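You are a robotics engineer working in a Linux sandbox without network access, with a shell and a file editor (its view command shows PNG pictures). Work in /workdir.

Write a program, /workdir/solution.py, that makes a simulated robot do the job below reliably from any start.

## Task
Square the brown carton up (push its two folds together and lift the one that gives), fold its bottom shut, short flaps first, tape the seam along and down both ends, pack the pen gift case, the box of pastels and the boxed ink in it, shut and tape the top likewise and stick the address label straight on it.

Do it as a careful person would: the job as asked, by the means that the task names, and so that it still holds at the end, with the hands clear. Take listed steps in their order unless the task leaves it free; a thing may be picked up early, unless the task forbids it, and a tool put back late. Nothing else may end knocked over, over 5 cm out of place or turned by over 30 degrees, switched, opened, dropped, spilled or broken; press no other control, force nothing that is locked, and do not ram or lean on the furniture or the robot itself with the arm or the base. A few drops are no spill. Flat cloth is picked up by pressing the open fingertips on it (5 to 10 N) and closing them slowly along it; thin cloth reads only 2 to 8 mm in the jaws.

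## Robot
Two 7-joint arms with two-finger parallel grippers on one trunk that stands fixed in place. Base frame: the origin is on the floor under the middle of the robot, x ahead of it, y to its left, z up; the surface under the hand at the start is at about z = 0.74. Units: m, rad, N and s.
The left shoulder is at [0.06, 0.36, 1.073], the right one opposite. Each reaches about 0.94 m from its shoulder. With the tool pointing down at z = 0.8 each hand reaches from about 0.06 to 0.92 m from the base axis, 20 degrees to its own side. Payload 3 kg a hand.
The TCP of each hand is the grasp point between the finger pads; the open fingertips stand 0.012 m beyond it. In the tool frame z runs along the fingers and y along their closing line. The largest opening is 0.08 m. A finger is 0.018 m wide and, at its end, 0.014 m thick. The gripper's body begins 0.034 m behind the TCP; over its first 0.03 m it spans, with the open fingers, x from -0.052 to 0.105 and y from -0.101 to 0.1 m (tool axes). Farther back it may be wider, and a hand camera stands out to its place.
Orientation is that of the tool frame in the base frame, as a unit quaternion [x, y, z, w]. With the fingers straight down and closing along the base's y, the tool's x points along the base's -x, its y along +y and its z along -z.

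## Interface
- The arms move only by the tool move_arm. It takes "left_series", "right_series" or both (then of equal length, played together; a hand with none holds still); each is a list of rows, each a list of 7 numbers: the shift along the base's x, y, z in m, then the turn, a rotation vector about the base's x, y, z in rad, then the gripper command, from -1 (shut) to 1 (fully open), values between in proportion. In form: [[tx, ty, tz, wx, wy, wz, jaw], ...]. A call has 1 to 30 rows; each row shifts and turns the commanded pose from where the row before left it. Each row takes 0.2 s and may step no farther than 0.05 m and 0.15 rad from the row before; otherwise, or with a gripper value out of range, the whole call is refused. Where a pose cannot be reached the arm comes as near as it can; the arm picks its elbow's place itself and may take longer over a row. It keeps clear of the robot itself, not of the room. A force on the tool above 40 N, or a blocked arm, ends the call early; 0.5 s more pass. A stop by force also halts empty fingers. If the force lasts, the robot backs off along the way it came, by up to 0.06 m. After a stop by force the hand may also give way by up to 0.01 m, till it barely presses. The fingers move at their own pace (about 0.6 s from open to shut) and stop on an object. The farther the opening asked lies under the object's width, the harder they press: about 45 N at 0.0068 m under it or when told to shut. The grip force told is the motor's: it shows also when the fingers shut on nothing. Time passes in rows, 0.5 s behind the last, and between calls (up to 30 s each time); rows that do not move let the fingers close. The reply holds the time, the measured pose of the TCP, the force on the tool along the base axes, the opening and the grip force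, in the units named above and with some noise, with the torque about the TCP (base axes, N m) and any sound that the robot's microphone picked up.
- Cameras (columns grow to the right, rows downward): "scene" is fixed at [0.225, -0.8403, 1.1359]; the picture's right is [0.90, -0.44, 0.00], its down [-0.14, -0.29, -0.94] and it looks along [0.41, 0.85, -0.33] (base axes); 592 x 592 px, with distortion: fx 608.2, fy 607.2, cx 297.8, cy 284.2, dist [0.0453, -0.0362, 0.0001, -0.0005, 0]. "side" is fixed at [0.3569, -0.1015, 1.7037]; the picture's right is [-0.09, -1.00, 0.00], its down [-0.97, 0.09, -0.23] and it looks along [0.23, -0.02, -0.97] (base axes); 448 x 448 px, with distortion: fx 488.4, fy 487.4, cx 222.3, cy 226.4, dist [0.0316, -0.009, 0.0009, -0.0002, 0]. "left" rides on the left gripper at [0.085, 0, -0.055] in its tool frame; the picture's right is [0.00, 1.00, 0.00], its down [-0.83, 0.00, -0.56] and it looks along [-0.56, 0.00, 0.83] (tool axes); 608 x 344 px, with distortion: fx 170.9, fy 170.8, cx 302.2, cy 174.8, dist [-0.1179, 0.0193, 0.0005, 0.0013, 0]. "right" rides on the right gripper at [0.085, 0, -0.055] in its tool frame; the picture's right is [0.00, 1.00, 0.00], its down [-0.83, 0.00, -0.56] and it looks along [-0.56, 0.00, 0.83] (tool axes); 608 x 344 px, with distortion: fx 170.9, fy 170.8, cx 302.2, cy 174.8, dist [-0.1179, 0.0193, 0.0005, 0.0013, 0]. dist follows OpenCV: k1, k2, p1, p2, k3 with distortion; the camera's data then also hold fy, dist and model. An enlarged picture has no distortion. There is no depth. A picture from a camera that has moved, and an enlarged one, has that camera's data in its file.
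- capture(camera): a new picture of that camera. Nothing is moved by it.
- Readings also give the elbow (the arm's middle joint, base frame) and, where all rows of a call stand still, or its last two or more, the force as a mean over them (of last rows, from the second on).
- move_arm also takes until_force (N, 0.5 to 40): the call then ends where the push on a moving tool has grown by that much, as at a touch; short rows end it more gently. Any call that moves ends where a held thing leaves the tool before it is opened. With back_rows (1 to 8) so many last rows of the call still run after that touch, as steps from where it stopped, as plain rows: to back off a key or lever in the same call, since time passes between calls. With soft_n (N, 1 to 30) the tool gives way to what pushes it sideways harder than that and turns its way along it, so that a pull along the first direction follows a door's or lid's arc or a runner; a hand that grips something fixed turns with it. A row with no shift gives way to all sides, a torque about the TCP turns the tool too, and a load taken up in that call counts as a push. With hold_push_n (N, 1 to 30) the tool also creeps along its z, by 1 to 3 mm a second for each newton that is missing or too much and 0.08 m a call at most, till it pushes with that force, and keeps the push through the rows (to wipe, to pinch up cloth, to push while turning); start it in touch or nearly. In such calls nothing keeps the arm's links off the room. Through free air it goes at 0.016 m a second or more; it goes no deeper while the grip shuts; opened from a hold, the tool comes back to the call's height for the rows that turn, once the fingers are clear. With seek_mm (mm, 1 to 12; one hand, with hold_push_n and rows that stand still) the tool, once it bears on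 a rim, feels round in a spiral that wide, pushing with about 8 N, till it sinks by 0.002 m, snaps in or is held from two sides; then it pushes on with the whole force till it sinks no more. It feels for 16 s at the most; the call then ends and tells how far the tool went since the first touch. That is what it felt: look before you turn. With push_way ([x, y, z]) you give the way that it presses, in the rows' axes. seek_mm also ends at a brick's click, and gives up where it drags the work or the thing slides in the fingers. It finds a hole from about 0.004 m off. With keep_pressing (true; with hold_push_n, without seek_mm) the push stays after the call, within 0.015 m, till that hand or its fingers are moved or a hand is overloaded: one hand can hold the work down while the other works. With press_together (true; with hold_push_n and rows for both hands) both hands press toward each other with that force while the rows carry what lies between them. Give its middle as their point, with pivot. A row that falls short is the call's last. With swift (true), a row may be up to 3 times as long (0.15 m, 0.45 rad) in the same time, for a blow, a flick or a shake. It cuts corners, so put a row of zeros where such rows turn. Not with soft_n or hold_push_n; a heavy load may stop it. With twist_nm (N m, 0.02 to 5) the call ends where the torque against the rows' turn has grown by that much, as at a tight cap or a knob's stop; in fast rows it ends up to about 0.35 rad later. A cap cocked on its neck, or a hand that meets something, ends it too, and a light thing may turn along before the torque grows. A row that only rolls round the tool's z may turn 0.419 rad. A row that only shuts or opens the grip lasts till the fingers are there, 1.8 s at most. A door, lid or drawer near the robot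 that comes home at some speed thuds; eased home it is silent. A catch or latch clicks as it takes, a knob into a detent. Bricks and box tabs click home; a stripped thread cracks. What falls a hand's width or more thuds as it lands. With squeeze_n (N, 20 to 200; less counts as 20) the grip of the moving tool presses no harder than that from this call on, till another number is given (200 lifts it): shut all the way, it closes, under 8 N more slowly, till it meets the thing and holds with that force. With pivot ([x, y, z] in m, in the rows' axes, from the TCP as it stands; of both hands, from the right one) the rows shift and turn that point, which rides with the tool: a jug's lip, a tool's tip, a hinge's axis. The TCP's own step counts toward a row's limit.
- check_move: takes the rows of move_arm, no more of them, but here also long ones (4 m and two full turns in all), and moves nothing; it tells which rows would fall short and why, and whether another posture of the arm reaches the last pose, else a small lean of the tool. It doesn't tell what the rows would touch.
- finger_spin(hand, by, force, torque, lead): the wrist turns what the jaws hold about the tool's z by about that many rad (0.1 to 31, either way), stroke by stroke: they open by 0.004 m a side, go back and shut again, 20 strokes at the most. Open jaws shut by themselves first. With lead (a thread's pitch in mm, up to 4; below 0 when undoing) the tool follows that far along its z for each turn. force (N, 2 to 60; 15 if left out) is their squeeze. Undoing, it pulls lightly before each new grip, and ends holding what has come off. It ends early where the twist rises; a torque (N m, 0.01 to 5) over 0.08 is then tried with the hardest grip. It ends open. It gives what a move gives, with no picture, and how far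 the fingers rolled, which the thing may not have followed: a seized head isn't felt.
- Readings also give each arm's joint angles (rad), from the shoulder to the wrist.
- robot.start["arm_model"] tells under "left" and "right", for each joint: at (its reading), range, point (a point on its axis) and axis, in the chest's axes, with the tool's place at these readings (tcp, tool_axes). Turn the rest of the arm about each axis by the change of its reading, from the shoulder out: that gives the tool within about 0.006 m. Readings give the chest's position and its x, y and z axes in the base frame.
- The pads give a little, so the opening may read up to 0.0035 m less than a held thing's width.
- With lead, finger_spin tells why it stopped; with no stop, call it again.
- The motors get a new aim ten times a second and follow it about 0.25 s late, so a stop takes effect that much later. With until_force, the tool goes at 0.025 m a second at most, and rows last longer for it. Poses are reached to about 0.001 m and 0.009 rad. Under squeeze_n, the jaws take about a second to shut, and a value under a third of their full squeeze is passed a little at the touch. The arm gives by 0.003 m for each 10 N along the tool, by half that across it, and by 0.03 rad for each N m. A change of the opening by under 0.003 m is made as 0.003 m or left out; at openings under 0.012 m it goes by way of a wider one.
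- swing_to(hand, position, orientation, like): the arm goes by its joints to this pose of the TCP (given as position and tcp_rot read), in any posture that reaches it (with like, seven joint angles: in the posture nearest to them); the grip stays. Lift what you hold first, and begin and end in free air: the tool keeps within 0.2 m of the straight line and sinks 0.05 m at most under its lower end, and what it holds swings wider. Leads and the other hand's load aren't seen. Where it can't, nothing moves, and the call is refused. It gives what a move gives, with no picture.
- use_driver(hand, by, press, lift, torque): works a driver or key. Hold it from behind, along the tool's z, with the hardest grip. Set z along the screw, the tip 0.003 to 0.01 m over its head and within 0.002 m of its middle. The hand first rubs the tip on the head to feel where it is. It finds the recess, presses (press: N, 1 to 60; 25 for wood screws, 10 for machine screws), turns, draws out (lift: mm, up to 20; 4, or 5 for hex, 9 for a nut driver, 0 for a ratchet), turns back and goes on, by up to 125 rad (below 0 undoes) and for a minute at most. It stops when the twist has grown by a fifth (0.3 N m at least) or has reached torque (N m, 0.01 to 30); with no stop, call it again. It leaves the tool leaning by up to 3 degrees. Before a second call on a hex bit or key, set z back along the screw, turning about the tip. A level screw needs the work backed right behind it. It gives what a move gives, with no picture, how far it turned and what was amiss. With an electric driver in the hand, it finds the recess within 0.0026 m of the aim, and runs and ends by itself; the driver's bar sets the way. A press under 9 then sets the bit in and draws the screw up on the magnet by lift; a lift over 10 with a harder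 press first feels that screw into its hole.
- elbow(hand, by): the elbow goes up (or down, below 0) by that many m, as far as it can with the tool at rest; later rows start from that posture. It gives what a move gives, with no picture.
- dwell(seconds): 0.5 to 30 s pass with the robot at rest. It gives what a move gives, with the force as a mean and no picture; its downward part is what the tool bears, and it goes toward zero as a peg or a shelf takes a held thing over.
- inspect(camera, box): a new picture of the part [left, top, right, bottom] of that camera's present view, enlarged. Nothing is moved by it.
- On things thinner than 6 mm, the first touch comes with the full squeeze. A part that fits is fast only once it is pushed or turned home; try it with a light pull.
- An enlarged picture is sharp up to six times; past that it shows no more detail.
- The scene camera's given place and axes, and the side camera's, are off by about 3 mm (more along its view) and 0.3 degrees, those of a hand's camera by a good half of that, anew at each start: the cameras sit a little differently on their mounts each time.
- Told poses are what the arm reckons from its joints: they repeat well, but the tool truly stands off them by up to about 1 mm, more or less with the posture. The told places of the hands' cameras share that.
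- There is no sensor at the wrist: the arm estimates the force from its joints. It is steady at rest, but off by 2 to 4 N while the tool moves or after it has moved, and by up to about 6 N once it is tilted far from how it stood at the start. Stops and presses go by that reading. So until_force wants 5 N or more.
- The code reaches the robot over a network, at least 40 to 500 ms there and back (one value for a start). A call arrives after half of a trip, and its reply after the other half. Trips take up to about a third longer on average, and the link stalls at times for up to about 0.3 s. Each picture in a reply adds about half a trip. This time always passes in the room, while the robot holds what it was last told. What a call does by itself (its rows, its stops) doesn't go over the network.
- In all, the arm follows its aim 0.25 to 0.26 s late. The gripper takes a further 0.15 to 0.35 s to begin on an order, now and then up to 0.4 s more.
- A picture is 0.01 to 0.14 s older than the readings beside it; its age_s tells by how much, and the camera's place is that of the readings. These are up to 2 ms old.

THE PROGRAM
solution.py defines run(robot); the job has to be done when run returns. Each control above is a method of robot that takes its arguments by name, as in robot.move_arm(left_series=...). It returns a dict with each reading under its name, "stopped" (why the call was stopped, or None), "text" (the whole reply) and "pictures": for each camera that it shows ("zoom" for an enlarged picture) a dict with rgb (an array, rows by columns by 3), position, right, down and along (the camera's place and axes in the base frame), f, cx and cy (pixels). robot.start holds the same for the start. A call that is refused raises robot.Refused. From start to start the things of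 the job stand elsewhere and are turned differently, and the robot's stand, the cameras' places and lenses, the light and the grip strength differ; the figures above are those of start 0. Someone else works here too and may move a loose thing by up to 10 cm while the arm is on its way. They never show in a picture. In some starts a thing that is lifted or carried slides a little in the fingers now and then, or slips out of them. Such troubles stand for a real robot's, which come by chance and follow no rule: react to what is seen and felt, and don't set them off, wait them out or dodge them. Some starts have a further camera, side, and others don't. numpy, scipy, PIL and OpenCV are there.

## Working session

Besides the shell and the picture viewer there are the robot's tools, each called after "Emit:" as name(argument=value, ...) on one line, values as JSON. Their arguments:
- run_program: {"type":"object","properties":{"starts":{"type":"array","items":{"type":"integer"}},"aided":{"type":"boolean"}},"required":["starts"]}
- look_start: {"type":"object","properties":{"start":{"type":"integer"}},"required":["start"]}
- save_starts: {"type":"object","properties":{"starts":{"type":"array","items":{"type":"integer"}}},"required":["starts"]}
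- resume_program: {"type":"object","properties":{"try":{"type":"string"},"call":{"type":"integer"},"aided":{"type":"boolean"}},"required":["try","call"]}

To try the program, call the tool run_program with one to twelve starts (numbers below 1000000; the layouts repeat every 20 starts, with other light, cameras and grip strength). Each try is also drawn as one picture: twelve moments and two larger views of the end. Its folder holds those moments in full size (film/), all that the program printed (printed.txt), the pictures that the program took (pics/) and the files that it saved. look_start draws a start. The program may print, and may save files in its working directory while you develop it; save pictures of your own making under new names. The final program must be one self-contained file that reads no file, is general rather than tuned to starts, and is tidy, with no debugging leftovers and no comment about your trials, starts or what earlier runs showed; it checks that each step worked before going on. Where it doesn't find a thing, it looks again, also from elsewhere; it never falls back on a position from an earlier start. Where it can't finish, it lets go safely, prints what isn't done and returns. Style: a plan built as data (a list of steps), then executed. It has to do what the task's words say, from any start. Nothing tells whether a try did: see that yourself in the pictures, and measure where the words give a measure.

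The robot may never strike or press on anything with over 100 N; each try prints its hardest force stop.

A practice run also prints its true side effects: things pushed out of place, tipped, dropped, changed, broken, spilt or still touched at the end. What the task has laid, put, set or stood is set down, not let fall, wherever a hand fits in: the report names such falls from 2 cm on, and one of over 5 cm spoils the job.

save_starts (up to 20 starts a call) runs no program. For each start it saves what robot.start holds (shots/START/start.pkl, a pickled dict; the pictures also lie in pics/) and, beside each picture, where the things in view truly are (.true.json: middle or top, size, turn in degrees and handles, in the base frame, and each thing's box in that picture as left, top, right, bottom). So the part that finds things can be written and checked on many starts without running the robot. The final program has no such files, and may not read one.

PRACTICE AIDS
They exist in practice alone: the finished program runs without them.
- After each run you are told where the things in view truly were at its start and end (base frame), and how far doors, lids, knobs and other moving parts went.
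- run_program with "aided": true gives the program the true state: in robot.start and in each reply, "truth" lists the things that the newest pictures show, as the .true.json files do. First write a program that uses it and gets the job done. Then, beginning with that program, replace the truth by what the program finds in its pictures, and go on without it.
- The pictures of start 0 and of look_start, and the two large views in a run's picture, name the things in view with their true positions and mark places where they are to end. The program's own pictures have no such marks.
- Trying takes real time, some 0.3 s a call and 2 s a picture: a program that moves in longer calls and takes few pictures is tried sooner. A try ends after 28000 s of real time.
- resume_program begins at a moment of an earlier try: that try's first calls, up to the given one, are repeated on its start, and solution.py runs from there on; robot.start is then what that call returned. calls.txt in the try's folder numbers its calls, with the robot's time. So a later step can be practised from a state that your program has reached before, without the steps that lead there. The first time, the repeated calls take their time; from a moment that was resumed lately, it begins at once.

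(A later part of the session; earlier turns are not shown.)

```bash
cd /workdir && cat src/g_job.py
```

```text
# ---------------------------------------------------------------- the job

class Job:
    """What is known of the table, and the steps of the job."""

    def __init__(self, robot):
        self.body = Body(robot)
        self.eyes = Eyes(self.body)
        self.room = self.carton = None
        self.working = self.squaring = self.drag = None
        self.gun_spots = {}
        self.taken_from = None

    # ---- looking

    def finder(self, name):
        table = self.room.table
        if name == FLAT:
            return lambda views: find_flat(views, table)
        if name == GUN:
            return lambda views: find_gun(views, table)
        return lambda views: find_good(views, name, lambda point: table.supports(point, 0))

    def find(self, name, hand="left"):
        """Look for a loose thing again."""
        spot = self.room.loose[name].spot
        stations, hands = (AROUND, HANDS) if name == FLAT else (CLOSE, (hand,))
        self.room.loose[name] = self.eyes.search(name, self.finder(name), spot.moved(0.07 * (name == GUN)), stations, hands)
        return self.room.loose[name]

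    def hover(self, name, hand, pose, spot):
        """Bring a hand over a pose in a loose thing's frame and look once more. Gives that frame."""
        above = shifted(pose, 0.08 * Z)
        self.body.travel_alone(spot, hand, above, LOW_TRAVEL)
        self.body.move(spot, 0.04, **{hand: above})
        seen = self.finder(name)([self.eyes.view(hand)])
        if not seen:
            return spot
        self.room.loose[name] = seen
        now = seen.spot._replace(yaw=nearest(seen.spot.yaw, spot.yaw, symmetry(seen)))
        require(now.distance(spot) < 0.02 and abs(now.yaw - spot.yaw) < 20, f"the {name} is not where it was")
        return now

    def observe(self, *shapes):
        """Find the squared carton. True if it has the first of these shapes rather than another."""
        near = self.carton.spot
        self.carton = self.eyes.search(CARTON, lambda views: find_carton(views, shapes, near), near, AROUND)
        return self.carton.shape == shapes[0]

    def survey(self):
        def search(what, finder):
            return self.eyes.search(what, finder, Spot(0.42, -0.17, 0), WIDE)

        table = search("table", find_table)
        flat = search(FLAT, lambda views: find_flat(views, table))
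        leaflet = search("leaflet", lambda views: find_leaflet(views, table, flat.spot))
        label = search("label", lambda views: find_label(views, FEEDER[2], lambda point: table.supports(point, 0)))
        self.room = Room(table, leaflet, label)
        self.room.loose = {FLAT: flat, **{name: search(name, self.finder(name)) for name in (GUN, *GOODS)}}
        self.gun_spots["home"] = self.room.loose[GUN].spot
        self.eyes.calibrate(flat.spot)

    # ---- making room

    def slide(self, hold, way):
        """From over a thing at the first spot, take hold of it and slide it through the others."""
        body, (hand, pose, pinch), start = self.body, hold, way[0]
        body.move(start, 0.04, **{hand: shifted(pose, 0.045 * Z)})
        if pinch:
            body.lower(start, **{hand: pose})
            require(body.grip(hand, 0.0, squeeze_n=20) > 0.002, "the fingers shut on nothing")
        else:
            body.lower(start, **{hand: shifted(pose, 0.008 * Z)})
            require(body.move(start, 0.003, **{hand: shifted(pose, -0.007 * Z)}, until_force=7), "the fingers met nothing")
            body.shift(hand, -0.0025 * Z)
        held = body.aimed(hand, start)
        body.move(BASE, 0.008, 2.5, **{hand: [BASE.inside(spot.pose(held)) for spot in way[1:]]})
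        if pinch:
            body.grip(hand, pose.width)
        body.shift(hand, 0.06 * Z)

    def make_room(self):
        room, squaring, working = self.room, squaring_sweep(), working_sweep()
        self.working = room.working_spot(working)
        self.squaring = room.squaring_spot(squaring, self.working)
        drag = room.drag_way(room.loose[FLAT].spot, self.squaring.moved(FLAT_HALF))
        busy = np.vstack([placed(self.squaring, squaring.low), placed(self.working, working.low), *(placed(spot, FLAT_BALLS) for spot in drag)])
        for name, way, hold in room.clearing(busy, self.working):
            require(self.find(name, hold.hand).spot.distance(way[0]) < 0.02, f"the {name} is not where it was")
            self.slide(hold, [self.hover(name, hold.hand, hold.pose, way[0]), *way[1:]])
            room.loose[name] = room.loose[name]._replace(spot=way[-1])
            require(self.find(name, hold.hand).spot.distance(way[-1]) < 0.02, f"the {name} did not slide along")
        self.gun_spots["aside"] = room.loose[GUN].spot

    def place_flat(self):
        goal = self.squaring.moved(FLAT_HALF)
        for _ in range(3):
            flat = self.find(FLAT).spot
            if flat.distance(goal) < 0.012 and abs(nearest(flat.yaw - goal.yaw, 0)) < 4:
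                return
            self.body.travel_alone(flat, "right", ON_FLAT.pose)
            self.slide(ON_FLAT, [flat, *self.room.drag_way(flat, goal)])
            self.room.loose[FLAT] = Thing(goal)
        raise Trouble("the flat carton does not come to its place")

    # ---- squaring

    def lift_fold(self, frame):
        """Push the two folds together and lift the right one till the creases give."""
        body = self.body
        body.travel(frame, **pair(beside_fold, 0.016, 0.1))
        body.move(frame, 0.04, **pair(beside_fold, 0.016, 0.04))
        body.lower(frame, left=beside_fold(-1, 0.016, 0.006), right=beside_fold(1, 0.016, 0.0035))
        body.shift("left", -0.012 * Z, 0.002, until_force=6)
        left, right = body.aimed("left", frame), beside_fold(1, 0.002, 0.0035)
        body.move(frame, 0.003, left=shifted(left, 0.014 * X), right=right)
        require((body.force("right", frame) - body.force("left", frame))[0] > 12, "the folds are not between the hands")

        def lifted(angle, eased):
            return shifted(right, arc(angle) - arc(2) + eased * X)

        body.move(frame, 0.002, right=lifted(12, 0))
        body.move(frame, 0.003, left=shifted(left, 0.009 * X), right=lifted(12, 0.005))
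        body.move(frame, 0.008, right=[*(lifted(angle, 0.005) for angle in (18, 24, 30, 35)),
                                       *(lifted(angle, 0.009) for angle in (28, 22, 15)), lifted(15, 0.03)])

    def raise_walls(self, frame):
        """Push the lifted fold on till the walls stand, and past that, so that they spring back to square."""
        body = self.body
        body.move(frame, 0.01, right=[fold_on_fingers(11, 0.02, 0.01), fold_on_fingers(11, 0.008)])
        require(body.move(frame, 0.003, right=fold_on_fingers(11, -0.02), until_force=7), "the fold has not come up")
        frame = frame.moved((body.aimed("right", frame).p - fold_on_fingers(11).p)[0])
        left = body.aimed("left", frame)
        point, angles = left.p + left.R @ BACKSTOP, (15, 20, 26, 32, 38, 44, 50, 56, 60, 64, 70, 76, 81, 86)
        body.move(frame, 0.003, right=fold_on_fingers(11, -0.006))
        body.move(frame, 0.01, left=[backstop(angle, point) for angle in angles], right=[fold_on_fingers(angle, -0.005) for angle in angles])
        self.carton = Carton(frame.moved(SLIDE + LENGTH / 2), LYING, 90, (0, 0))
        body.move(frame, 0.003, right=fold_under_hand(86, -0.004))
        require(body.force("right")[2] > 8, "the walls have not come up")
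        body.move(frame, 0.005, left=shifted(backstop(86, point), -0.02 * X))
        body.move(frame, 0.02, left=[shifted(backstop(86, point), vec(-back, 0, up)) for back, up in ((0.04, 0.12), (0.2, 0.2))])
        body.move(frame, 0.008, 3.4, right=[fold_under_hand(angle, np.interp(angle, (97, 115), (-0.004, -0.001))) for angle in range(92, 123, 6)])
        hand = body.aimed("right", frame)
        body.move(frame, 0.003, right=[shifted(hand, arc(angle) - arc(125)) for angle in (130, 135, 140, 145)], until_force=10)
        body.wait(5)
        hand = shifted(body.aimed("right", frame), -arc(135) - 0.001 * Z)
        body.move(frame, 0.008, right=[shifted(hand, arc(angle)) for angle in (130, 124, 118, 112, 106, 100, 95, 90)])
        body.shift("right", 0.01 * Z, 0.003)
        body.move(frame, 0.02, right=[shifted(hand, arc(90) + vec(0.01, 0, 0.03)), shifted(hand, arc(90) + vec(0.1, 0, 0.09))._replace(R=down(0))])

    def square_up(self):
        self.place_flat()
        frame = self.room.loose[FLAT].spot.moved(-FLAT_HALF)
        self.lift_fold(frame)
        self.raise_walls(frame)
        self.observe(LYING)
        require(abs(self.carton.skew - 90) < 10, "the carton is not square")
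        del self.room.loose[FLAT]

    # ---- turning and folding

    def turn_between_hands(self, quarter):
        body, frame = self.body, self.carton.spot
        body.take_posture("level")
        body.move(frame, 0.04, **pair(level_lookout, quarter))
        body.move(frame, **both(clamp, (quarter, 0.03, 0, 0.08), (quarter, 0.018, 0, 0.02)))
        body.move(frame, 0.015, **pair(clamp, quarter, 0.012))
        require(body.move(frame, 0.002, **pair(clamp, quarter, -0.01), until_force=6), "the carton is not between the hands")
        gap = np.mean([side * (body.aimed(hand, frame).p - clamp(side, quarter, 0).p) @ quarter.axis for hand, side in SIDES.items()]) - 0.0027
        body.move(frame, 0.002, **pair(clamp, quarter, gap))
        body.move(frame, 0.005, **pair(clamp, quarter, gap, 0, 0.02))
        body.move(frame, 0.02, 6.3, **both(clamp, *[(quarter, gap, share, 0.02) for share in np.linspace(0, 1, 19)[1:]]))
        body.move(frame, 0.004, **pair(clamp, quarter, gap, 1))
        self.carton = self.carton._replace(spot=frame.moved(yaw=quarter.swing))
        body.move(frame, 0.005, **pair(clamp, quarter, 0.02, 1))
        body.move(frame, **pair(clamp, quarter, 0.035, 1, 0.08))
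        body.move(frame, **pair(level_lookout, quarter))

    def quarter_turn(self, quarter):
        if not self.observe(quarter.after, quarter.before):
            self.turn_between_hands(quarter)
            require(self.observe(quarter.after, quarter.before), "the carton has not turned over")

    def bring_in_line(self, shape):
        """Slide the carton by a long flap till its seam points at the right shoulder."""
        for _ in range(3):
            self.observe(shape)
            spot = self.carton.spot._replace(yaw=nearest(self.carton.spot.yaw, self.working.yaw + 20, 180))
            self.carton = self.carton._replace(spot=spot)
            if spot.distance(self.working) < 0.012 and abs(spot.yaw - self.working.yaw) < 4:
                return
            self.body.travel_alone(spot, "right", on_flap(shape).pose)
            self.slide(on_flap(shape), [spot.toward(self.working, share) for share in np.linspace(0, 1, 6)])
            self.carton = self.carton._replace(spot=self.working)
        raise Trouble("the carton does not come to its place")

    def fold_short_flaps(self, shape, beyond, seconds):
        """Fold them in beyond the level and hold them there, so that they spring back to it."""
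        self.observe(shape)
        body, frame = self.body, self.carton.spot

        def flaps(angles):
            return both(on_short_flap, *[(shape, angle) for angle in angles])

        body.travel(frame, **pair(on_short_flap, shape, -15, 0.08))
        body.move(frame, 0.04, **pair(on_short_flap, shape, -15, 0.05))
        body.lower(frame, **pair(on_short_flap, shape, -12))
        body.move(frame, 0.01, **flaps(range(0, 127, 7)))
        body.move(frame, 0.002, **flaps(np.linspace(130, beyond, 5)), until_force=10)
        body.wait(seconds)
        body.move(frame, 0.015, **both(on_short_flap, *[(shape, angle) for angle in range(135, 70, -12)], (shape, 70, 0.1)))
        require(self.observe(shape.flaps(shape.upper[0], FOLDED), shape), "the short flaps do not stay in")

    def fold_long_flaps(self, shape):
        self.observe(shape)
        body, frame = self.body, self.carton.spot
        start, away = shape.upper[0] - 15, 0.024 * (shape.upper[0] < 0)
        body.travel(frame, **pair(on_long_flap, shape, start, 0.14, away))
        body.move(frame, 0.03, **pair(on_long_flap, shape, start, 0.05, away))
        body.lower(frame, **pair(on_long_flap, shape, start, 0, away))
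        body.move(frame, 0.007, 2.9, **both(on_long_flap, *[(shape, angle) for angle in range(start, 91, 5)]))
        body.wait(8)
        body.move(frame, 0.015, **both(on_long_flap, *[(shape, angle) for angle in range(80, 29, -10)], (shape, 20, 0.06), (shape, 0, 0.08)))
        require(self.observe(shape.flaps(AJAR, FOLDED), shape) and min(self.carton.long) > 25, "the long flaps do not stay in")

    def splay_long_flaps(self):
        """Bend them outward, so that a hand can reach into the carton."""
        self.observe(UPRIGHT)
        body, frame = self.body, self.carton.spot

        def flaps(angles):
            return both(on_long_flap, *[(UPRIGHT, angle, 0, 0, True) for angle in angles])

        body.travel(frame, **pair(on_long_flap, UPRIGHT, 14, 0.08, 0, True))
        body.move(frame, 0.04, **pair(on_long_flap, UPRIGHT, 14, 0.04, 0, True))
        body.lower(frame, **pair(on_long_flap, UPRIGHT, 14, 0, 0, True))
        body.move(frame, 0.008, **flaps(np.linspace(8, -132, 20)))
        body.wait(3)
        body.move(frame, 0.012, **flaps(np.linspace(-122, -30, 6)))
        require(self.observe(UPRIGHT.flaps(SPLAYED, 0), UPRIGHT), "the long flaps do not stay out")

    # ---- taping

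    def take_gun(self):
        body = self.body
        if not body.holds("right"):
            spot = self.hover(GUN, "right", on_gun(), self.find(GUN, "right").spot)
            body.move(spot, right=on_gun(0.04))
            body.lower(spot, right=on_gun())
            require(0.018 < body.grip("right", 0.0, squeeze_n=200) < 0.027, "the gun's handle is not in the fingers")
            body.move(spot, 0.006, right=on_gun(0.02, 0.0))
            body.move(spot, 0.015, right=on_gun(0.1, 0.0))
            body.move(BASE, 0.02, right=carrying_gun(spot))

    def lay_gun_down(self, where):
        body, spot = self.body, self.gun_spots[where]
        self.take_gun()
        body.move(BASE, 0.02, 4.6, right=carrying_gun(spot))
        body.move(spot, 0.02, right=[on_gun(0.1, 0.0), on_gun(0.012, 0.0)])
        body.move(spot, 0.003, right=on_gun(-0.008, 0.0), until_force=6)
        body.grip("right", on_gun().width)
        body.shift("right", 0.08 * Z)
        self.room.loose[GUN] = Thing(spot)
        lies = self.find(GUN, "right").spot
        require(lies.distance(spot) < 0.025 and abs(nearest(lies.yaw - spot.yaw, 0)) < 12, "the gun is not in its place")

    def feel(self, frame, pose_at, places, back, force):
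        """Step the gun through places till it is pushed back with that force. Gives that place."""
        body = self.body
        body.move(frame, 0.004, right=pose_at(places[0]))
        free = body.force("right", frame) @ back
        for place in places[1:]:
            body.move(frame, 0.004, right=pose_at(place))
            if body.force("right", frame) @ back - free > force:
                return place
        raise Trouble("the gun's roller meets nothing")

    def tape(self, shape):
        """Up the far end, along the seam toward the robot and down the near end, while the left hand holds the flaps."""
        body, roller = self.body, GUN_ROLLER
        if not body.holds("right"):
            self.observe(shape.flaps(AJAR, FOLDED))
        frame = self.carton.spot

        def gun(along, up, lean, aside=0):
            return gun_at(shape, along / 1000, up / 1000, lean, aside / 1000, roller)

        def roll(*places, step=0.004, swing=3.4):
            body.move(frame, step, swing, right=[gun(*place) for place in places])

        self.take_gun()
        body.travel(frame, left=Pose(vec(0, -0.2, TRAVEL), down(0), 0.08))
        roll((0, 100, 0, 120), (-137, 100, -8), (-137, -50, -8), step=0.018, swing=4.6)
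        body.reach_under(frame, [astride_flaps(shape, 35, 0.04, 0.08), astride_flaps(shape, 35, 0.04, 0.015)])
        body.move(frame, 0.008, left=[astride_flaps(shape, angle, 0.04) for angle in range(35, 91, 11)])
        body.move(frame, 0.003, left=astride_flaps(shape, 90, 0.04, -0.009))

        wall = self.feel(frame, lambda along: gun(along, -50, -8), np.arange(-128, -94, 2.5), -X, 5)
        body.heard = ""
        roll((wall, 8, -8), (wall + 3, 19, -8), (-95, 22, -5))
        top = self.feel(frame, lambda up: gun(-95, up, -5), np.arange(20, -4, -2), Z, 5)
        roll((-85, top, -2))
        body.move(frame, 0.02, left=[astride_flaps(shape, 90, 0.04, 0.03), shifted(astride_flaps(shape, 90, 0.04, 0.08), -0.15 * Y)])
        roll((-40, top, 3), (0, top, 6), (50, top, 12), (95, top, 20), (100, top - 5, 50), step=0.008, swing=2.6)
        require("rip" in body.heard, "no tape came off the roll")

        body.move(frame, 0.02, left=[astride_flaps(shape, 90, -0.065, 0.08), astride_flaps(shape, 90, -0.065, 0.01)])
        body.move(frame, 0.004, left=astride_flaps(shape, 90, -0.065, -0.011))
        roll((100, top - 7, 68), (107, top - 8, 68), (112, 16, 68), (126, 5, 68))
        wall = self.feel(frame, lambda along: gun(along, -10, 68), np.r_[126, np.arange(120, 104, -2)], X, 7)
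        roll((wall, -40, 68))
        body.heard = ""
        for lean in range(43, 26, -4):
            roll((wall + (68 - lean) / 4, -43, lean), step=0.008, swing=5)
            if "snap" in body.heard:
                break
        require("snap" in body.heard, "the tape is not cut")
        roll((wall + 20, -44, lean), (wall + 17, 40, 32), step=0.01, swing=5)
        body.move(frame, 0.02, left=[astride_flaps(shape, 90, -0.065, 0.05), Pose(vec(-0.03, -0.2, TRAVEL), down(0), 0.08)])
        roll((100, 100, 20, 40), (0, 100, 0, 120), step=0.02, swing=4.6)

    def check_shut(self, shape):
        require(self.observe(shape.flaps(90, 90), shape.flaps(AJAR, FOLDED)), "the tape does not hold the flaps")

    # ---- packing

    def take_good(self, name):
        body, room = self.body, self.room
        good = self.find(name)
        if room.grasp(name, good, self.carton.spot)[1] < 0:
            way, hold = room.parking(name, placed(self.carton.spot, working_sweep().low), self.carton.spot)
            self.slide(hold, [self.hover(name, hold.hand, hold.pose, way[0]), *way[1:]])
            room.loose[name] = good._replace(spot=way[-1])
            good = self.find(name)
        pose = on_good(name, good.size)
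        spot = self.hover(name, "left", pose, room.grasp(name, good, self.carton.spot)[0])
        body.move(spot, left=shifted(pose, 0.025 * Z))
        body.lower(spot, left=pose)
        require(abs(body.grip("left", 0.0, squeeze_n=20) - good.size[1]) < 0.008, f"the {name} is not in the fingers")
        self.taken_from = spot.pose(pose)
        body.shift("left", 0.03 * Z, 0.01)

    def pack(self, name):
        body, packing = self.body, PACKING[name]
        if not body.holds("left"):
            self.observe(UPRIGHT.flaps(SPLAYED, 0))
            self.room.loose[CARTON] = Thing(self.carton.spot)
            self.take_good(name)
        frame, pose = self.carton.spot, Pose(packing.place, down(packing.yaw), 0.0)
        body.travel(frame, LOW_TRAVEL, 0.02, left=pose)
        body.move(frame, 0.015, left=shifted(pose, 0.03 * Z))
        body.move(frame, 0.005, left=pose, until_force=8)
        require(body.holds("left"), f"the {name} has left the fingers")
        body.grip("left", body.opening("left") + 0.007)
        body.shift("left", 0.03 * Z, 0.008)
        del self.room.loose[name]

    # ---- labelling

    def take_label(self):
        body, room = self.body, self.room
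        frame = self.eyes.search("label", lambda views: find_label(views, FEEDER[2], lambda point: room.table.supports(point, 0)), room.label, CLOSE, ("left",))
        body.travel(frame, LOW_TRAVEL, left=at_feeder(-0.11, 0.12, 0.04))
        body.move(frame, left=[at_feeder(-0.11, 0.12, 0.04), at_feeder(-0.1, 0.011, 0.04)])
        body.lower(frame, left=at_feeder(-0.053, 0.011, 0.04))
        body.grip("left", 0.0, squeeze_n=200)
        body.move(frame, 0.004, left=[at_feeder(-0.05, 0.028), at_feeder(-0.043, 0.065)])
        body.move(frame, 0.008, left=at_feeder(-0.05, 0.13))

    def stick_label(self):
        body = self.body
        self.observe(SEALED)
        frame = self.carton.spot
        self.take_label()
        body.travel(frame, LOW_TRAVEL, 0.02, left=laying_label(0.02, 0.12))
        body.move(frame, 0.015, left=laying_label(0.02, 0.12))
        body.move(frame, 0.004, left=[laying_label(*place) for place in ((0.018, 0.082), (0.03, 0.066), (0.042, 0.048), (0.05, 0.03), (0.052, 0.024))])
        body.grip("left", 0.008)
        body.move(frame, 0.004, left=[laying_label(0.07, 0.026, 0.008), laying_label(0.1, 0.04, 0.008)])
        body.move(frame, 0.015, left=laying_label(0.13, 0.12, 0.008))

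    def press_label(self):
        body, carton = self.body, self.carton.spot
        label = self.eyes.search("label", lambda views: find_label(views, 2 * SHUT_END, lambda point: Spot(*point, 0).distance(carton) < 0.08), carton, AROUND)
        frame = label._replace(yaw=nearest(label.yaw, carton.yaw, 180))
        body.travel_alone(frame, "left", dabbing(0, 0.03))
        for along in (0, -0.022, -0.044, 0.022, 0.044):
            body.move(frame, 0.04, left=dabbing(along, 0.008))
            require(body.move(frame, 0.004, left=dabbing(along, -0.012), until_force=8), "the fingers do not meet the label")
            body.move(frame, left=dabbing(along, 0.008))
        require(abs(frame.yaw - carton.yaw) < 8, "the label is askew")

    # ---- ending, and troubles

    def stand_clear(self):
        self.body.travel(BASE, **PARKED)

    def back_off(self):
        """After a trouble, draw the empty hands back and raise both."""
        body = self.body
        body.settle()
        empty = [hand for hand in HANDS if not (body.holds(hand) and body.aimed(hand).p[2] > 0.06)]
        for hand in empty:
            if body.aim[hand].width < 0.01:
                body.grip(hand, min(body.opening(hand) + 0.02, 0.08))
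        if empty:
            body.move(BASE, 0.01, **{hand: shifted(body.aimed(hand), -0.04 * body.aim[hand].R[:, 2]) for hand in empty})
        body.rise()

    def let_go(self):
        """Put back what the hands hold, and leave them clear."""
        body = self.body
        if body.holds("left") and self.taken_from:
            pose = BASE.inside(self.taken_from)._replace(width=0.0)
            body.travel(BASE, left=pose)
            body.move(BASE, 0.02, left=shifted(pose, 0.03 * Z))
            body.move(BASE, 0.005, left=pose, until_force=6)
            body.grip("left", self.taken_from.width)
        if body.holds("right"):
            self.lay_gun_down("home")
        self.stand_clear()


Step = namedtuple("Step", "says do arguments", defaults=((),))
PLAN = [
    Step("look over the table", Job.survey),
    Step("make room", Job.make_room),
    Step("square the carton up", Job.square_up),
    Step("stand it bottom up", Job.quarter_turn, (STAND_UP,)),
    Step("bring it in line", Job.bring_in_line, (BOTTOM_UP,)),
    Step("fold the bottom's short flaps", Job.fold_short_flaps, (BOTTOM_UP, 160, 0.5)),
    Step("fold the bottom's long flaps", Job.fold_long_flaps, (BOTTOM_UP.flaps(0, FOLDED),)),
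    Step("tape the bottom", Job.tape, (BOTTOM_UP,)),
    Step("lay the gun aside", Job.lay_gun_down, ("aside",)),
    Step("see that the bottom stays shut", Job.check_shut, (BOTTOM_UP,)),
    Step("tip the carton on its end", Job.quarter_turn, (TIP_OVER,)),
    Step("set it upright", Job.quarter_turn, (SET_UPRIGHT,)),
    Step("bring it in line again", Job.bring_in_line, (UPRIGHT,)),
    Step("open the top wide", Job.splay_long_flaps),
    *(Step(f"pack the {name}", Job.pack, (name,)) for name in GOODS),
    Step("fold the top's short flaps", Job.fold_short_flaps, (UPRIGHT.flaps(SPLAYED, 0), 146, 12)),
    Step("fold the top's long flaps", Job.fold_long_flaps, (UPRIGHT.flaps(SPLAYED, FOLDED),)),
    Step("tape the top", Job.tape, (UPRIGHT,)),
    Step("put the gun back", Job.lay_gun_down, ("home",)),
    Step("see that the top stays shut", Job.check_shut, (UPRIGHT,)),
    Step("stick the label on", Job.stick_label),
    Step("press the label down", Job.press_label),
    Step("take the hands away", Job.stand_clear),
]
ATTEMPTS = 4


def attempt(robot, says, action, *arguments):
    """True if the action went through; else its trouble is printed."""
    try:
        action(*arguments)
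    except (Trouble, robot.Refused) as trouble:
        print(f"{says}: {trouble}")
        return False
    return True


def perform(robot, job, step):
    for _ in range(ATTEMPTS):
        if attempt(robot, step.says, step.do, job, *step.arguments):
            return True
        attempt(robot, "back off", job.back_off)
    return False


def run(robot):
    job = Job(robot)
    for index, step in enumerate(PLAN):
        if not perform(robot, job, step):
            attempt(robot, "let go", job.let_go)
            print("Not done:", "; ".join(later.says for later in PLAN[index:]))
            return
    print("Done.")
```

```bash
cd /workdir && cat src/a_base.py src/b_vision.py
```

```text
"""Square up a flat carton, fold and tape its bottom, pack it, tape its top and label it.

The job is a list of steps (PLAN, at the end of this file). Each step looks with the hand
cameras, fits a model of the thing to its outline, moves, and checks what came of it.
Lengths are in metres and angles in degrees unless a name says otherwise.
"""
from collections import namedtuple
from itertools import permutations, product

import cv2
import numpy as np
from scipy.spatial.transform import Rotation

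# ---------------------------------------------------------------- sizes

TABLE = 0.74                                # height of the table top
BOARD = 0.0032                              # thickness of the card
LENGTH, WIDTH, FLAP = 0.21, 0.14, 0.07      # of the carton, inside
HALF_L, HALF_W = LENGTH / 2 + BOARD, WIDTH / 2 + BOARD
LONG_HINGE, SHORT_HINGE = 0.048, 0.0445     # from the carton's middle to the flaps' creases
SHUT_END, OPEN_END = LONG_HINGE + BOARD / 2, LONG_HINGE + FLAP
FLAT_HALF = (LENGTH + WIDTH) / 2
GOODS = {"pen case": (0.155, 0.042, 0.026), "pastels": (0.092, 0.052, 0.024), "ink": (0.048, 0.048, 0.052)}
FEEDER = (0.118, 0.12, 0.075)
LABEL = (0.114, 0.076)
LEAFLET = (0.193, 0.42, 0.265)              # it leans back from its foot
FLAT, CARTON, GUN = "flat carton", "carton", "tape gun"
HANDS = ("left", "right")
SHOULDER = {"left": np.array([0.06, 0.36, 1.073]), "right": np.array([0.06, -0.36, 1.073])}
SHOULDER_RADIUS, COLUMN_RADIUS = 0.13, 0.072  # of a shoulder's housing, and of the column under it
X, Y, Z = np.eye(3)


class Trouble(Exception):
    """A step did not do what it should."""


class OutOfReach(Trouble):
    """An arm has stopped short of its pose."""


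def require(holds, trouble):
    if not holds:
        raise Trouble(trouble)


# ---------------------------------------------------------------- geometry

Pose = namedtuple("Pose", "p R width", defaults=(None, None))  # of a hand; None keeps the value


def vec(*values):
    return np.array(values, float)


def cos(angle):
    return np.cos(np.radians(angle))


def sin(angle):
    return np.sin(np.radians(angle))


def bearing(way):
    return np.degrees(np.arctan2(way[1], way[0]))


def nearest(angle, reference, period=360):
    """The equivalent of an angle that lies nearest to the reference."""
    return angle + period * round((reference - angle) / period)


def turn(axis, angle):
    return Rotation.from_rotvec(axis * np.radians(angle)).as_matrix()


def tool(fingers, camera):
    """The tool's axes from the way the fingers point and the side the camera is on."""
    return np.stack([camera, np.cross(fingers, camera), fingers], 1)


def down(camera_bearing):
    return tool(-Z, vec(cos(camera_bearing), sin(camera_bearing), 0))


def touching(point, R, offset, width=None):
    """The pose that brings a point of the hand (offset, tool axes) to a point in space."""
    return Pose(point - R @ vec(*offset), R, width)


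def shifted(pose, shift):
    return pose._replace(p=pose.p + shift)


class Spot(namedtuple("Spot", "x y yaw")):
    """A frame on the table top. Things and hand poses are described in such frames."""

    @property
    def R(self):
        return turn(Z, self.yaw)

    def world(self, points):
        return np.asarray(points) @ self.R.T + (self.x, self.y, TABLE)

    def local(self, points):
        return (np.asarray(points) - (self.x, self.y, TABLE)) @ self.R

    def pose(self, pose):
        return Pose(self.world(pose.p), None if pose.R is None else self.R @ pose.R, pose.width)

    def inside(self, pose):
        return Pose(self.local(pose.p), self.R.T @ pose.R, pose.width)

    def moved(self, along=0.0, across=0.0, yaw=0.0):
        return Spot(*self.world([along, across, 0])[:2], self.yaw + yaw)

    def toward(self, other, share):
        return Spot(*(np.array(self) + share * (np.array(other) - np.array(self))))

    def distance(self, other):
        return np.hypot(self.x - other.x, self.y - other.y)


def quad(corner, side_a, side_b):
    return np.array([corner, corner + side_a, corner + side_a + side_b, corner + side_b])


def block(low, high):
    """The faces of a box with these opposite corners."""
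    low, sides = vec(*low), np.diag(vec(*high) - vec(*low))
    return np.array([quad(low + far * sides[i], sides[i - 1], sides[i - 2]) for i in range(3) for far in (0, 1)])


def standing(size):
    return block((-size[0] / 2, -size[1] / 2, 0), (size[0] / 2, size[1] / 2, size[2]))


def disc(middle, radius):
    rim = [vec(*middle) + radius * vec(cos(a), sin(a), 0) for a in np.arange(0, 361, 22.5)]
    return np.array([[vec(*middle), *rim[i:i + 3]] for i in range(0, 16, 2)])


def carton_faces(upper, lower, skew=90):
    """The carton's outer faces about its middle, length along x.

    upper and lower give the flaps' angles (0 open, 90 shut) on the walls at -y, +y, -x and +x.
    """
    across, outward = vec(cos(skew), sin(skew), 0), vec(sin(skew), -cos(skew), 0)
    walls = [(-WIDTH / 2 * across, -Y, X * LENGTH, LONG_HINGE), (WIDTH / 2 * across, Y, X * LENGTH, LONG_HINGE),
             (-LENGTH / 2 * X, -outward, across * WIDTH, SHORT_HINGE), (LENGTH / 2 * X, outward, across * WIDTH, SHORT_HINGE)]
    faces = []
    for (middle, out, side, hinge), *angles in zip(walls, upper, lower):
        whole = side * (1 + 2 * BOARD / np.linalg.norm(side))
        faces.append(quad(middle + BOARD * out - whole / 2 - LONG_HINGE * Z, whole, 2 * LONG_HINGE * Z))
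        for end, angle in zip((Z, -Z), angles):
            crease = middle + hinge * end + BOARD / 2 * (out + cos(angle) * out + sin(angle) * end)
            faces.append(quad(crease - side / 2, side, FLAP * (cos(angle) * end - sin(angle) * out)))
    return np.array(faces)


def depth(faces):
    return -faces[..., 2].min()


def resting(faces):
    return faces + depth(faces) * Z


OPEN, SHUT = (0, 0, 0, 0), (90, 90, 90, 90)
SPLAYED, FOLDED, AJAR = -80, 87, 45         # flaps bent out, short ones bent in, long ones bent in
FLAT_FACES = block((-FLAT_HALF - 0.001, -OPEN_END, 0.001), (FLAT_HALF + 0.001, OPEN_END, 0.008))


class Shape(namedtuple("Shape", "attitude upper lower skew", defaults=(90,))):
    """How the carton stands (a rotation vector), the angles of its flaps and the angle between its walls."""

    def centred(self, skew=90):
        return carton_faces(self.upper, self.lower, skew) @ Rotation.from_rotvec(self.attitude, degrees=True).as_matrix().T

    def faces(self, skew=90):
        return resting(self.centred(skew))

    @property
    def middle(self):
        return depth(self.centred())

    def flaps(self, long, short):
        return self._replace(upper=(long, long, short, short))


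LYING = Shape((90, 0, 0), OPEN, OPEN)
BOTTOM_UP = Shape((0, 0, 0), OPEN, OPEN)
ON_END = Shape((0, 90, 0), SHUT, OPEN)
UPRIGHT = Shape((0, 0, 0), OPEN, SHUT)
SEALED = Shape((0, 0, 0), SHUT, SHUT)

# The tape gun, in a frame on its handle: x toward the roller, y toward the blade.
GUN_HEIGHT = 0.029                          # of the handle's axis when the gun lies on the table
GUN_ROLLER = vec(0.234, -0.039, 0)
GUN_GRIP = Pose(vec(0.06, 0, 0), turn(Y, -14) @ tool(-Z, -X))
GUN_HANDLE = ((-0.056, -0.011, 0.017), (0.071, 0.011, 0.044))
GUN_HUB = vec(0.1305, 0.026, 0.0535)
GUN_BLUE = np.concatenate([block(*GUN_HANDLE), disc(GUN_HUB, 0.037)])
GUN_BALLS = np.array([*[(x, 0, 0, 0.018) for x in np.linspace(-0.042, 0.07, 5)], (0.13, 0.026, 0, 0.056),
                      (0.19, -0.005, 0, 0.028), (0.234, -0.039, 0.012, 0.015), (0.234, -0.039, -0.012, 0.015)])


# ---------------------------------------------------------------- vision

# Colours are log(R/G), log(G/B) and log(brightness), less those of the table.
# Each thing has a test for its pixels and a direction in which it stands out at its outline.
Colour = namedtuple("Colour", "test contrast")
BROWN = Colour(lambda r, b, v: (r > 0.22) & (r < 0.58) & (b > 0.05) & (b < 0.6), vec(1, 0.5, 0))
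ORANGE = Colour(lambda r, b, v: (r > 0.52) & (b > 0.42), vec(0.5, 0.5, 0))
GREEN = Colour(lambda r, b, v: (r < -0.17) & (b > -0.1) & (v < -0.15), vec(-0.5, 0.1, -0.3))
BLUE = Colour(lambda r, b, v: (b + r < -0.36) & (b < -0.22), vec(-0.4, -0.8, -0.1))
PAPER = Colour(lambda r, b, v: (abs(r - 0.14) < 0.09) & (abs(b + 0.05) < 0.13) & (v > -0.05), vec(0.6, 0, 0.3))
TABLE_GREEN = Colour(lambda r, b, v: (0.4 * b - 0.6 * r > -0.05) & (abs(r) < 0.17), vec(-1.8, 1.2, 0))
GOODS_COLOUR = {"pen case": GREEN, "pastels": ORANGE, "ink": BLUE}


def sample(image, pixels):
    """An image's values at these (column, row) places; 0 outside it."""
    flat = pixels.reshape(len(pixels), -1, 2).astype("f4")
    values = cv2.remap(image, flat, None, cv2.INTER_LINEAR)
    return values.reshape(pixels.shape[:-1] + image.shape[2:])


class View:
    """A picture with its lens distortion taken out, as colours relative to the table's."""
    F, SIZE = 200.0, (700, 460)

    def __init__(self, picture, table_colour=None, hidden=()):
        self.position = vec(*picture["position"])
        self.axes = np.array([picture["right"], picture["down"], picture["along"]], float)
        self.centre = vec(*self.SIZE) / 2
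        lens = np.array([[picture["f"], 0, picture["cx"] - 0.5], [0, picture.get("fy", picture["f"]), picture["cy"] - 0.5], [0, 0, 1]])
        plain = np.array([[self.F, 0, self.centre[0]], [0, self.F, self.centre[1]], [0, 0, 1]])
        maps = cv2.initUndistortRectifyMap(lens, vec(*picture.get("dist", [0] * 5)), None, plain, self.SIZE, cv2.CV_32FC2)[0]
        rgb = cv2.GaussianBlur(np.asarray(picture["rgb"], "f4"), (0, 0), 0.6) + 2
        logs = np.log(cv2.remap(rgb, maps, None, cv2.INTER_LINEAR, borderMode=cv2.BORDER_REPLICATE))
        colours = np.dstack([logs[..., 0] - logs[..., 1], logs[..., 1] - logs[..., 2], logs.mean(2)])
        self.valid = cv2.erode(cv2.remap(np.ones(rgb.shape[:2], "u1"), maps, None, cv2.INTER_NEAREST), np.ones((5, 5)))
        for ball in hidden:
            depth = (ball[:3] - self.position) @ self.axes[2]
            if depth > ball[3]:
                middle = self.project(ball[:3]).clip(-9999, 9999)
                cv2.circle(self.valid, middle.astype(int), int(1.25 * self.F * ball[3] / depth), 0, -1)
        self.table_colour = self.find_table_colour(colours, table_colour)
        self.colours = (colours - self.table_colour).astype("f4")

    def find_table_colour(self, colours, known):
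        """The first time it is the green that prevails in the middle of the table; later only its brightness changes."""
        if known is None:
            pixels = self.project(np.array(list(product(np.arange(0.4, 0.75, 0.005), np.arange(-0.58, 0.1, 0.005), [TABLE]))))
            seen = sample(colours.astype("f4"), pixels)[sample(self.valid, pixels) > 0]
            green = seen[:, :2] @ (-0.6, 0.4) - (seen[:, 2] < np.percentile(seen[:, 2], 15))
            return np.median(seen[green > np.percentile(green, 75)], axis=0)
        alike = (abs(colours - known) < (0.04, 0.04, 0.7)).all(2) & (self.valid > 0)
        return np.r_[known[:2], np.median(colours[alike, 2])] if alike.sum() > 1500 else known

    def project(self, points):
        seen = (points - self.position) @ self.axes.T
        return self.centre + self.F * seen[..., :2] / np.maximum(seen[..., 2:], 0.01)

    def mask(self, colour):
        smooth = cv2.GaussianBlur(self.colours, (0, 0), 0.8)
        return (colour.test(*np.moveaxis(smooth, 2, 0)) & (self.valid > 0)).astype("f4")

    def silhouette(self, faces):
        image = np.zeros(self.valid.shape, "u1")
        for corners in self.project(faces):
            cv2.fillConvexPoly(image, np.round(16 * corners.clip(-9999, 9999)).astype("i4"), 1, shift=4)
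        return image

    def outline_errors(self, faces_now, faces_nudged, colour, reach):
        """For points on the model's outline: how far the picture's edge lies outside it (pixels),
        how that changes with each nudge, how clear the edge is and how much outline the point stands for."""
        shares = np.linspace(0.06, 0.94, 10)[:, None]

        def along_edges(faces):
            corners = self.project(faces)[:, :, None]
            return (corners + shares * (np.roll(corners, -1, 1) - corners)).reshape(-1, len(shares), 2)

        points = along_edges(faces_now)
        run = points[:, -1] - points[:, 0]
        length = np.linalg.norm(run, axis=1) + 1e-9
        normal = np.repeat(run[:, ::-1] * (1, -1) / length[:, None], len(shares), 0)
        points, length = points.reshape(-1, 2), np.repeat(length, len(shares))
        sides = sample(self.silhouette(faces_now), points[:, None] + normal[:, None] * vec(-2, 2)[:, None]).astype(int)
        normal *= (sides[:, :1] - sides[:, 1:])
        seen = sample(self.valid, points[:, None] + normal[:, None] * vec(-3, 3)[:, None]).min(1)
        keep = (sides[:, 0] != sides[:, 1]) & (seen > 0) & (length > 2)
        if keep.sum() < 8:
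            return None
        points, normal = points[keep], normal[keep]
        offsets = np.arange(-reach - 1.5, reach + 1.6, 0.5)
        profile = sample((self.colours @ colour.contrast).astype("f4"), points[:, None] + normal[:, None] * offsets[:, None])
        drop, offsets = profile[:, :-4] - profile[:, 4:], offsets[2:-2]
        best = np.argmax((np.minimum(drop, 0.25) + 0.1 * drop) * np.exp(-0.4 * (offsets / reach) ** 2), 1)
        peak = np.maximum(drop, 1e-6) ** 2 * (abs(offsets - offsets[best, None]) < 1.6)
        slopes = [((along_edges(faces).reshape(-1, 2)[keep] - points) * normal).sum(1) for faces in faces_nudged]
        clearness = np.clip(drop[np.arange(len(best)), best] / 0.1, 0, 1) ** 2
        return peak @ offsets / peak.sum(1), np.stack(slopes, 1), clearness, np.minimum(length[keep], 120) / 60


Fit = namedtuple("Fit", "spot extra score")


def fit(views, model, colour, spot, extra=(), reaches=(12, 8, 5, 3, 2, 2)):
    """Move a model (its faces, as a function of some angles) till its outline lies on the pictures' edges.

    The score is the share of the outline that found an edge.
    """
    values = vec(*spot, *extra)
    nudges = vec(0.001, 0.001, 0.5, *[1] * len(extra))
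    start, score = values.copy(), 0.0

    def faces(numbers):
        return Spot(*numbers[:3]).world(model(*numbers[3:]))

    for reach in reaches:
        now, nudged = faces(values), [faces(values + nudge) for nudge in np.diag(nudges)]
        found = [view.outline_errors(now, nudged, colour, reach) for view in views]
        if not any(found):
            break
        error, slopes, clearness, share = (np.concatenate(part) for part in zip(*filter(None, found)))
        hold = np.diag([0.002] * 3 + [0.02] * len(extra))
        step = np.zeros(len(values))
        for scale in (reach, reach / 2, reach / 3):
            weight = clearness * share / (1 + ((error - slopes @ step) / scale) ** 2) ** 2
            step = np.linalg.solve(slopes.T * weight @ slopes + hold, slopes.T * weight @ error - hold @ ((values - start) / nudges))
        values += step * nudges
        score = np.average(clearness * (abs(error - slopes @ step) < 1.6), weights=share)
    return Fit(Spot(*values[:3]), values[3:], score)


class TopView:
    """The views laid onto a level plane, as a map of the space before the robot."""
    CELL = 0.003
    XS, YS = np.arange(0.15, 1.1, CELL), np.arange(-0.95, 0.55, CELL)

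    def __init__(self, views, height):
        grid = np.dstack([*np.meshgrid(self.XS, self.YS, indexing="ij"), np.full((len(self.XS), len(self.YS)), TABLE + height)])
        self.views, self.pixels = views, [view.project(grid) for view in views]
        slant = np.array([np.hypot(*np.moveaxis(grid - view.position, 2, 0)[:2]) for view in views])
        slant[np.array([sample(view.valid, pixels) for view, pixels in zip(views, self.pixels)]) == 0] = 9
        self.steepest = slant.argmin(0)

    def mask(self, colour, any_view=False):
        masks = np.array([sample(view.mask(colour), pixels) > 0.5 for view, pixels in zip(self.views, self.pixels)])
        return (masks.any(0) if any_view else np.take_along_axis(masks, self.steepest[None], 0)[0]).astype("u1")

    def patches(self, colour, close=3, thin=2, any_view=False):
        """The (x, y) points of each patch of a colour, the largest first."""
        mask = cv2.morphologyEx(self.mask(colour, any_view), cv2.MORPH_CLOSE, np.ones((close, close)))
        count, labels, stats, _ = cv2.connectedComponentsWithStats(cv2.morphologyEx(mask, cv2.MORPH_OPEN, np.ones((thin, thin))))
        order = 1 + np.argsort(-stats[1:, cv2.CC_STAT_AREA])[:12]
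        return [np.argwhere(labels == i) * self.CELL + (self.XS[0], self.YS[0]) for i in order]


def rectangle(points):
    """The smallest rectangle round the points: its spot (x along the longer side) and its sides."""
    middle, sides, yaw = cv2.minAreaRect(points.astype("f4"))
    return Spot(*middle, yaw if sides[0] >= sides[1] else yaw + 90), sorted(sides, reverse=True)
```

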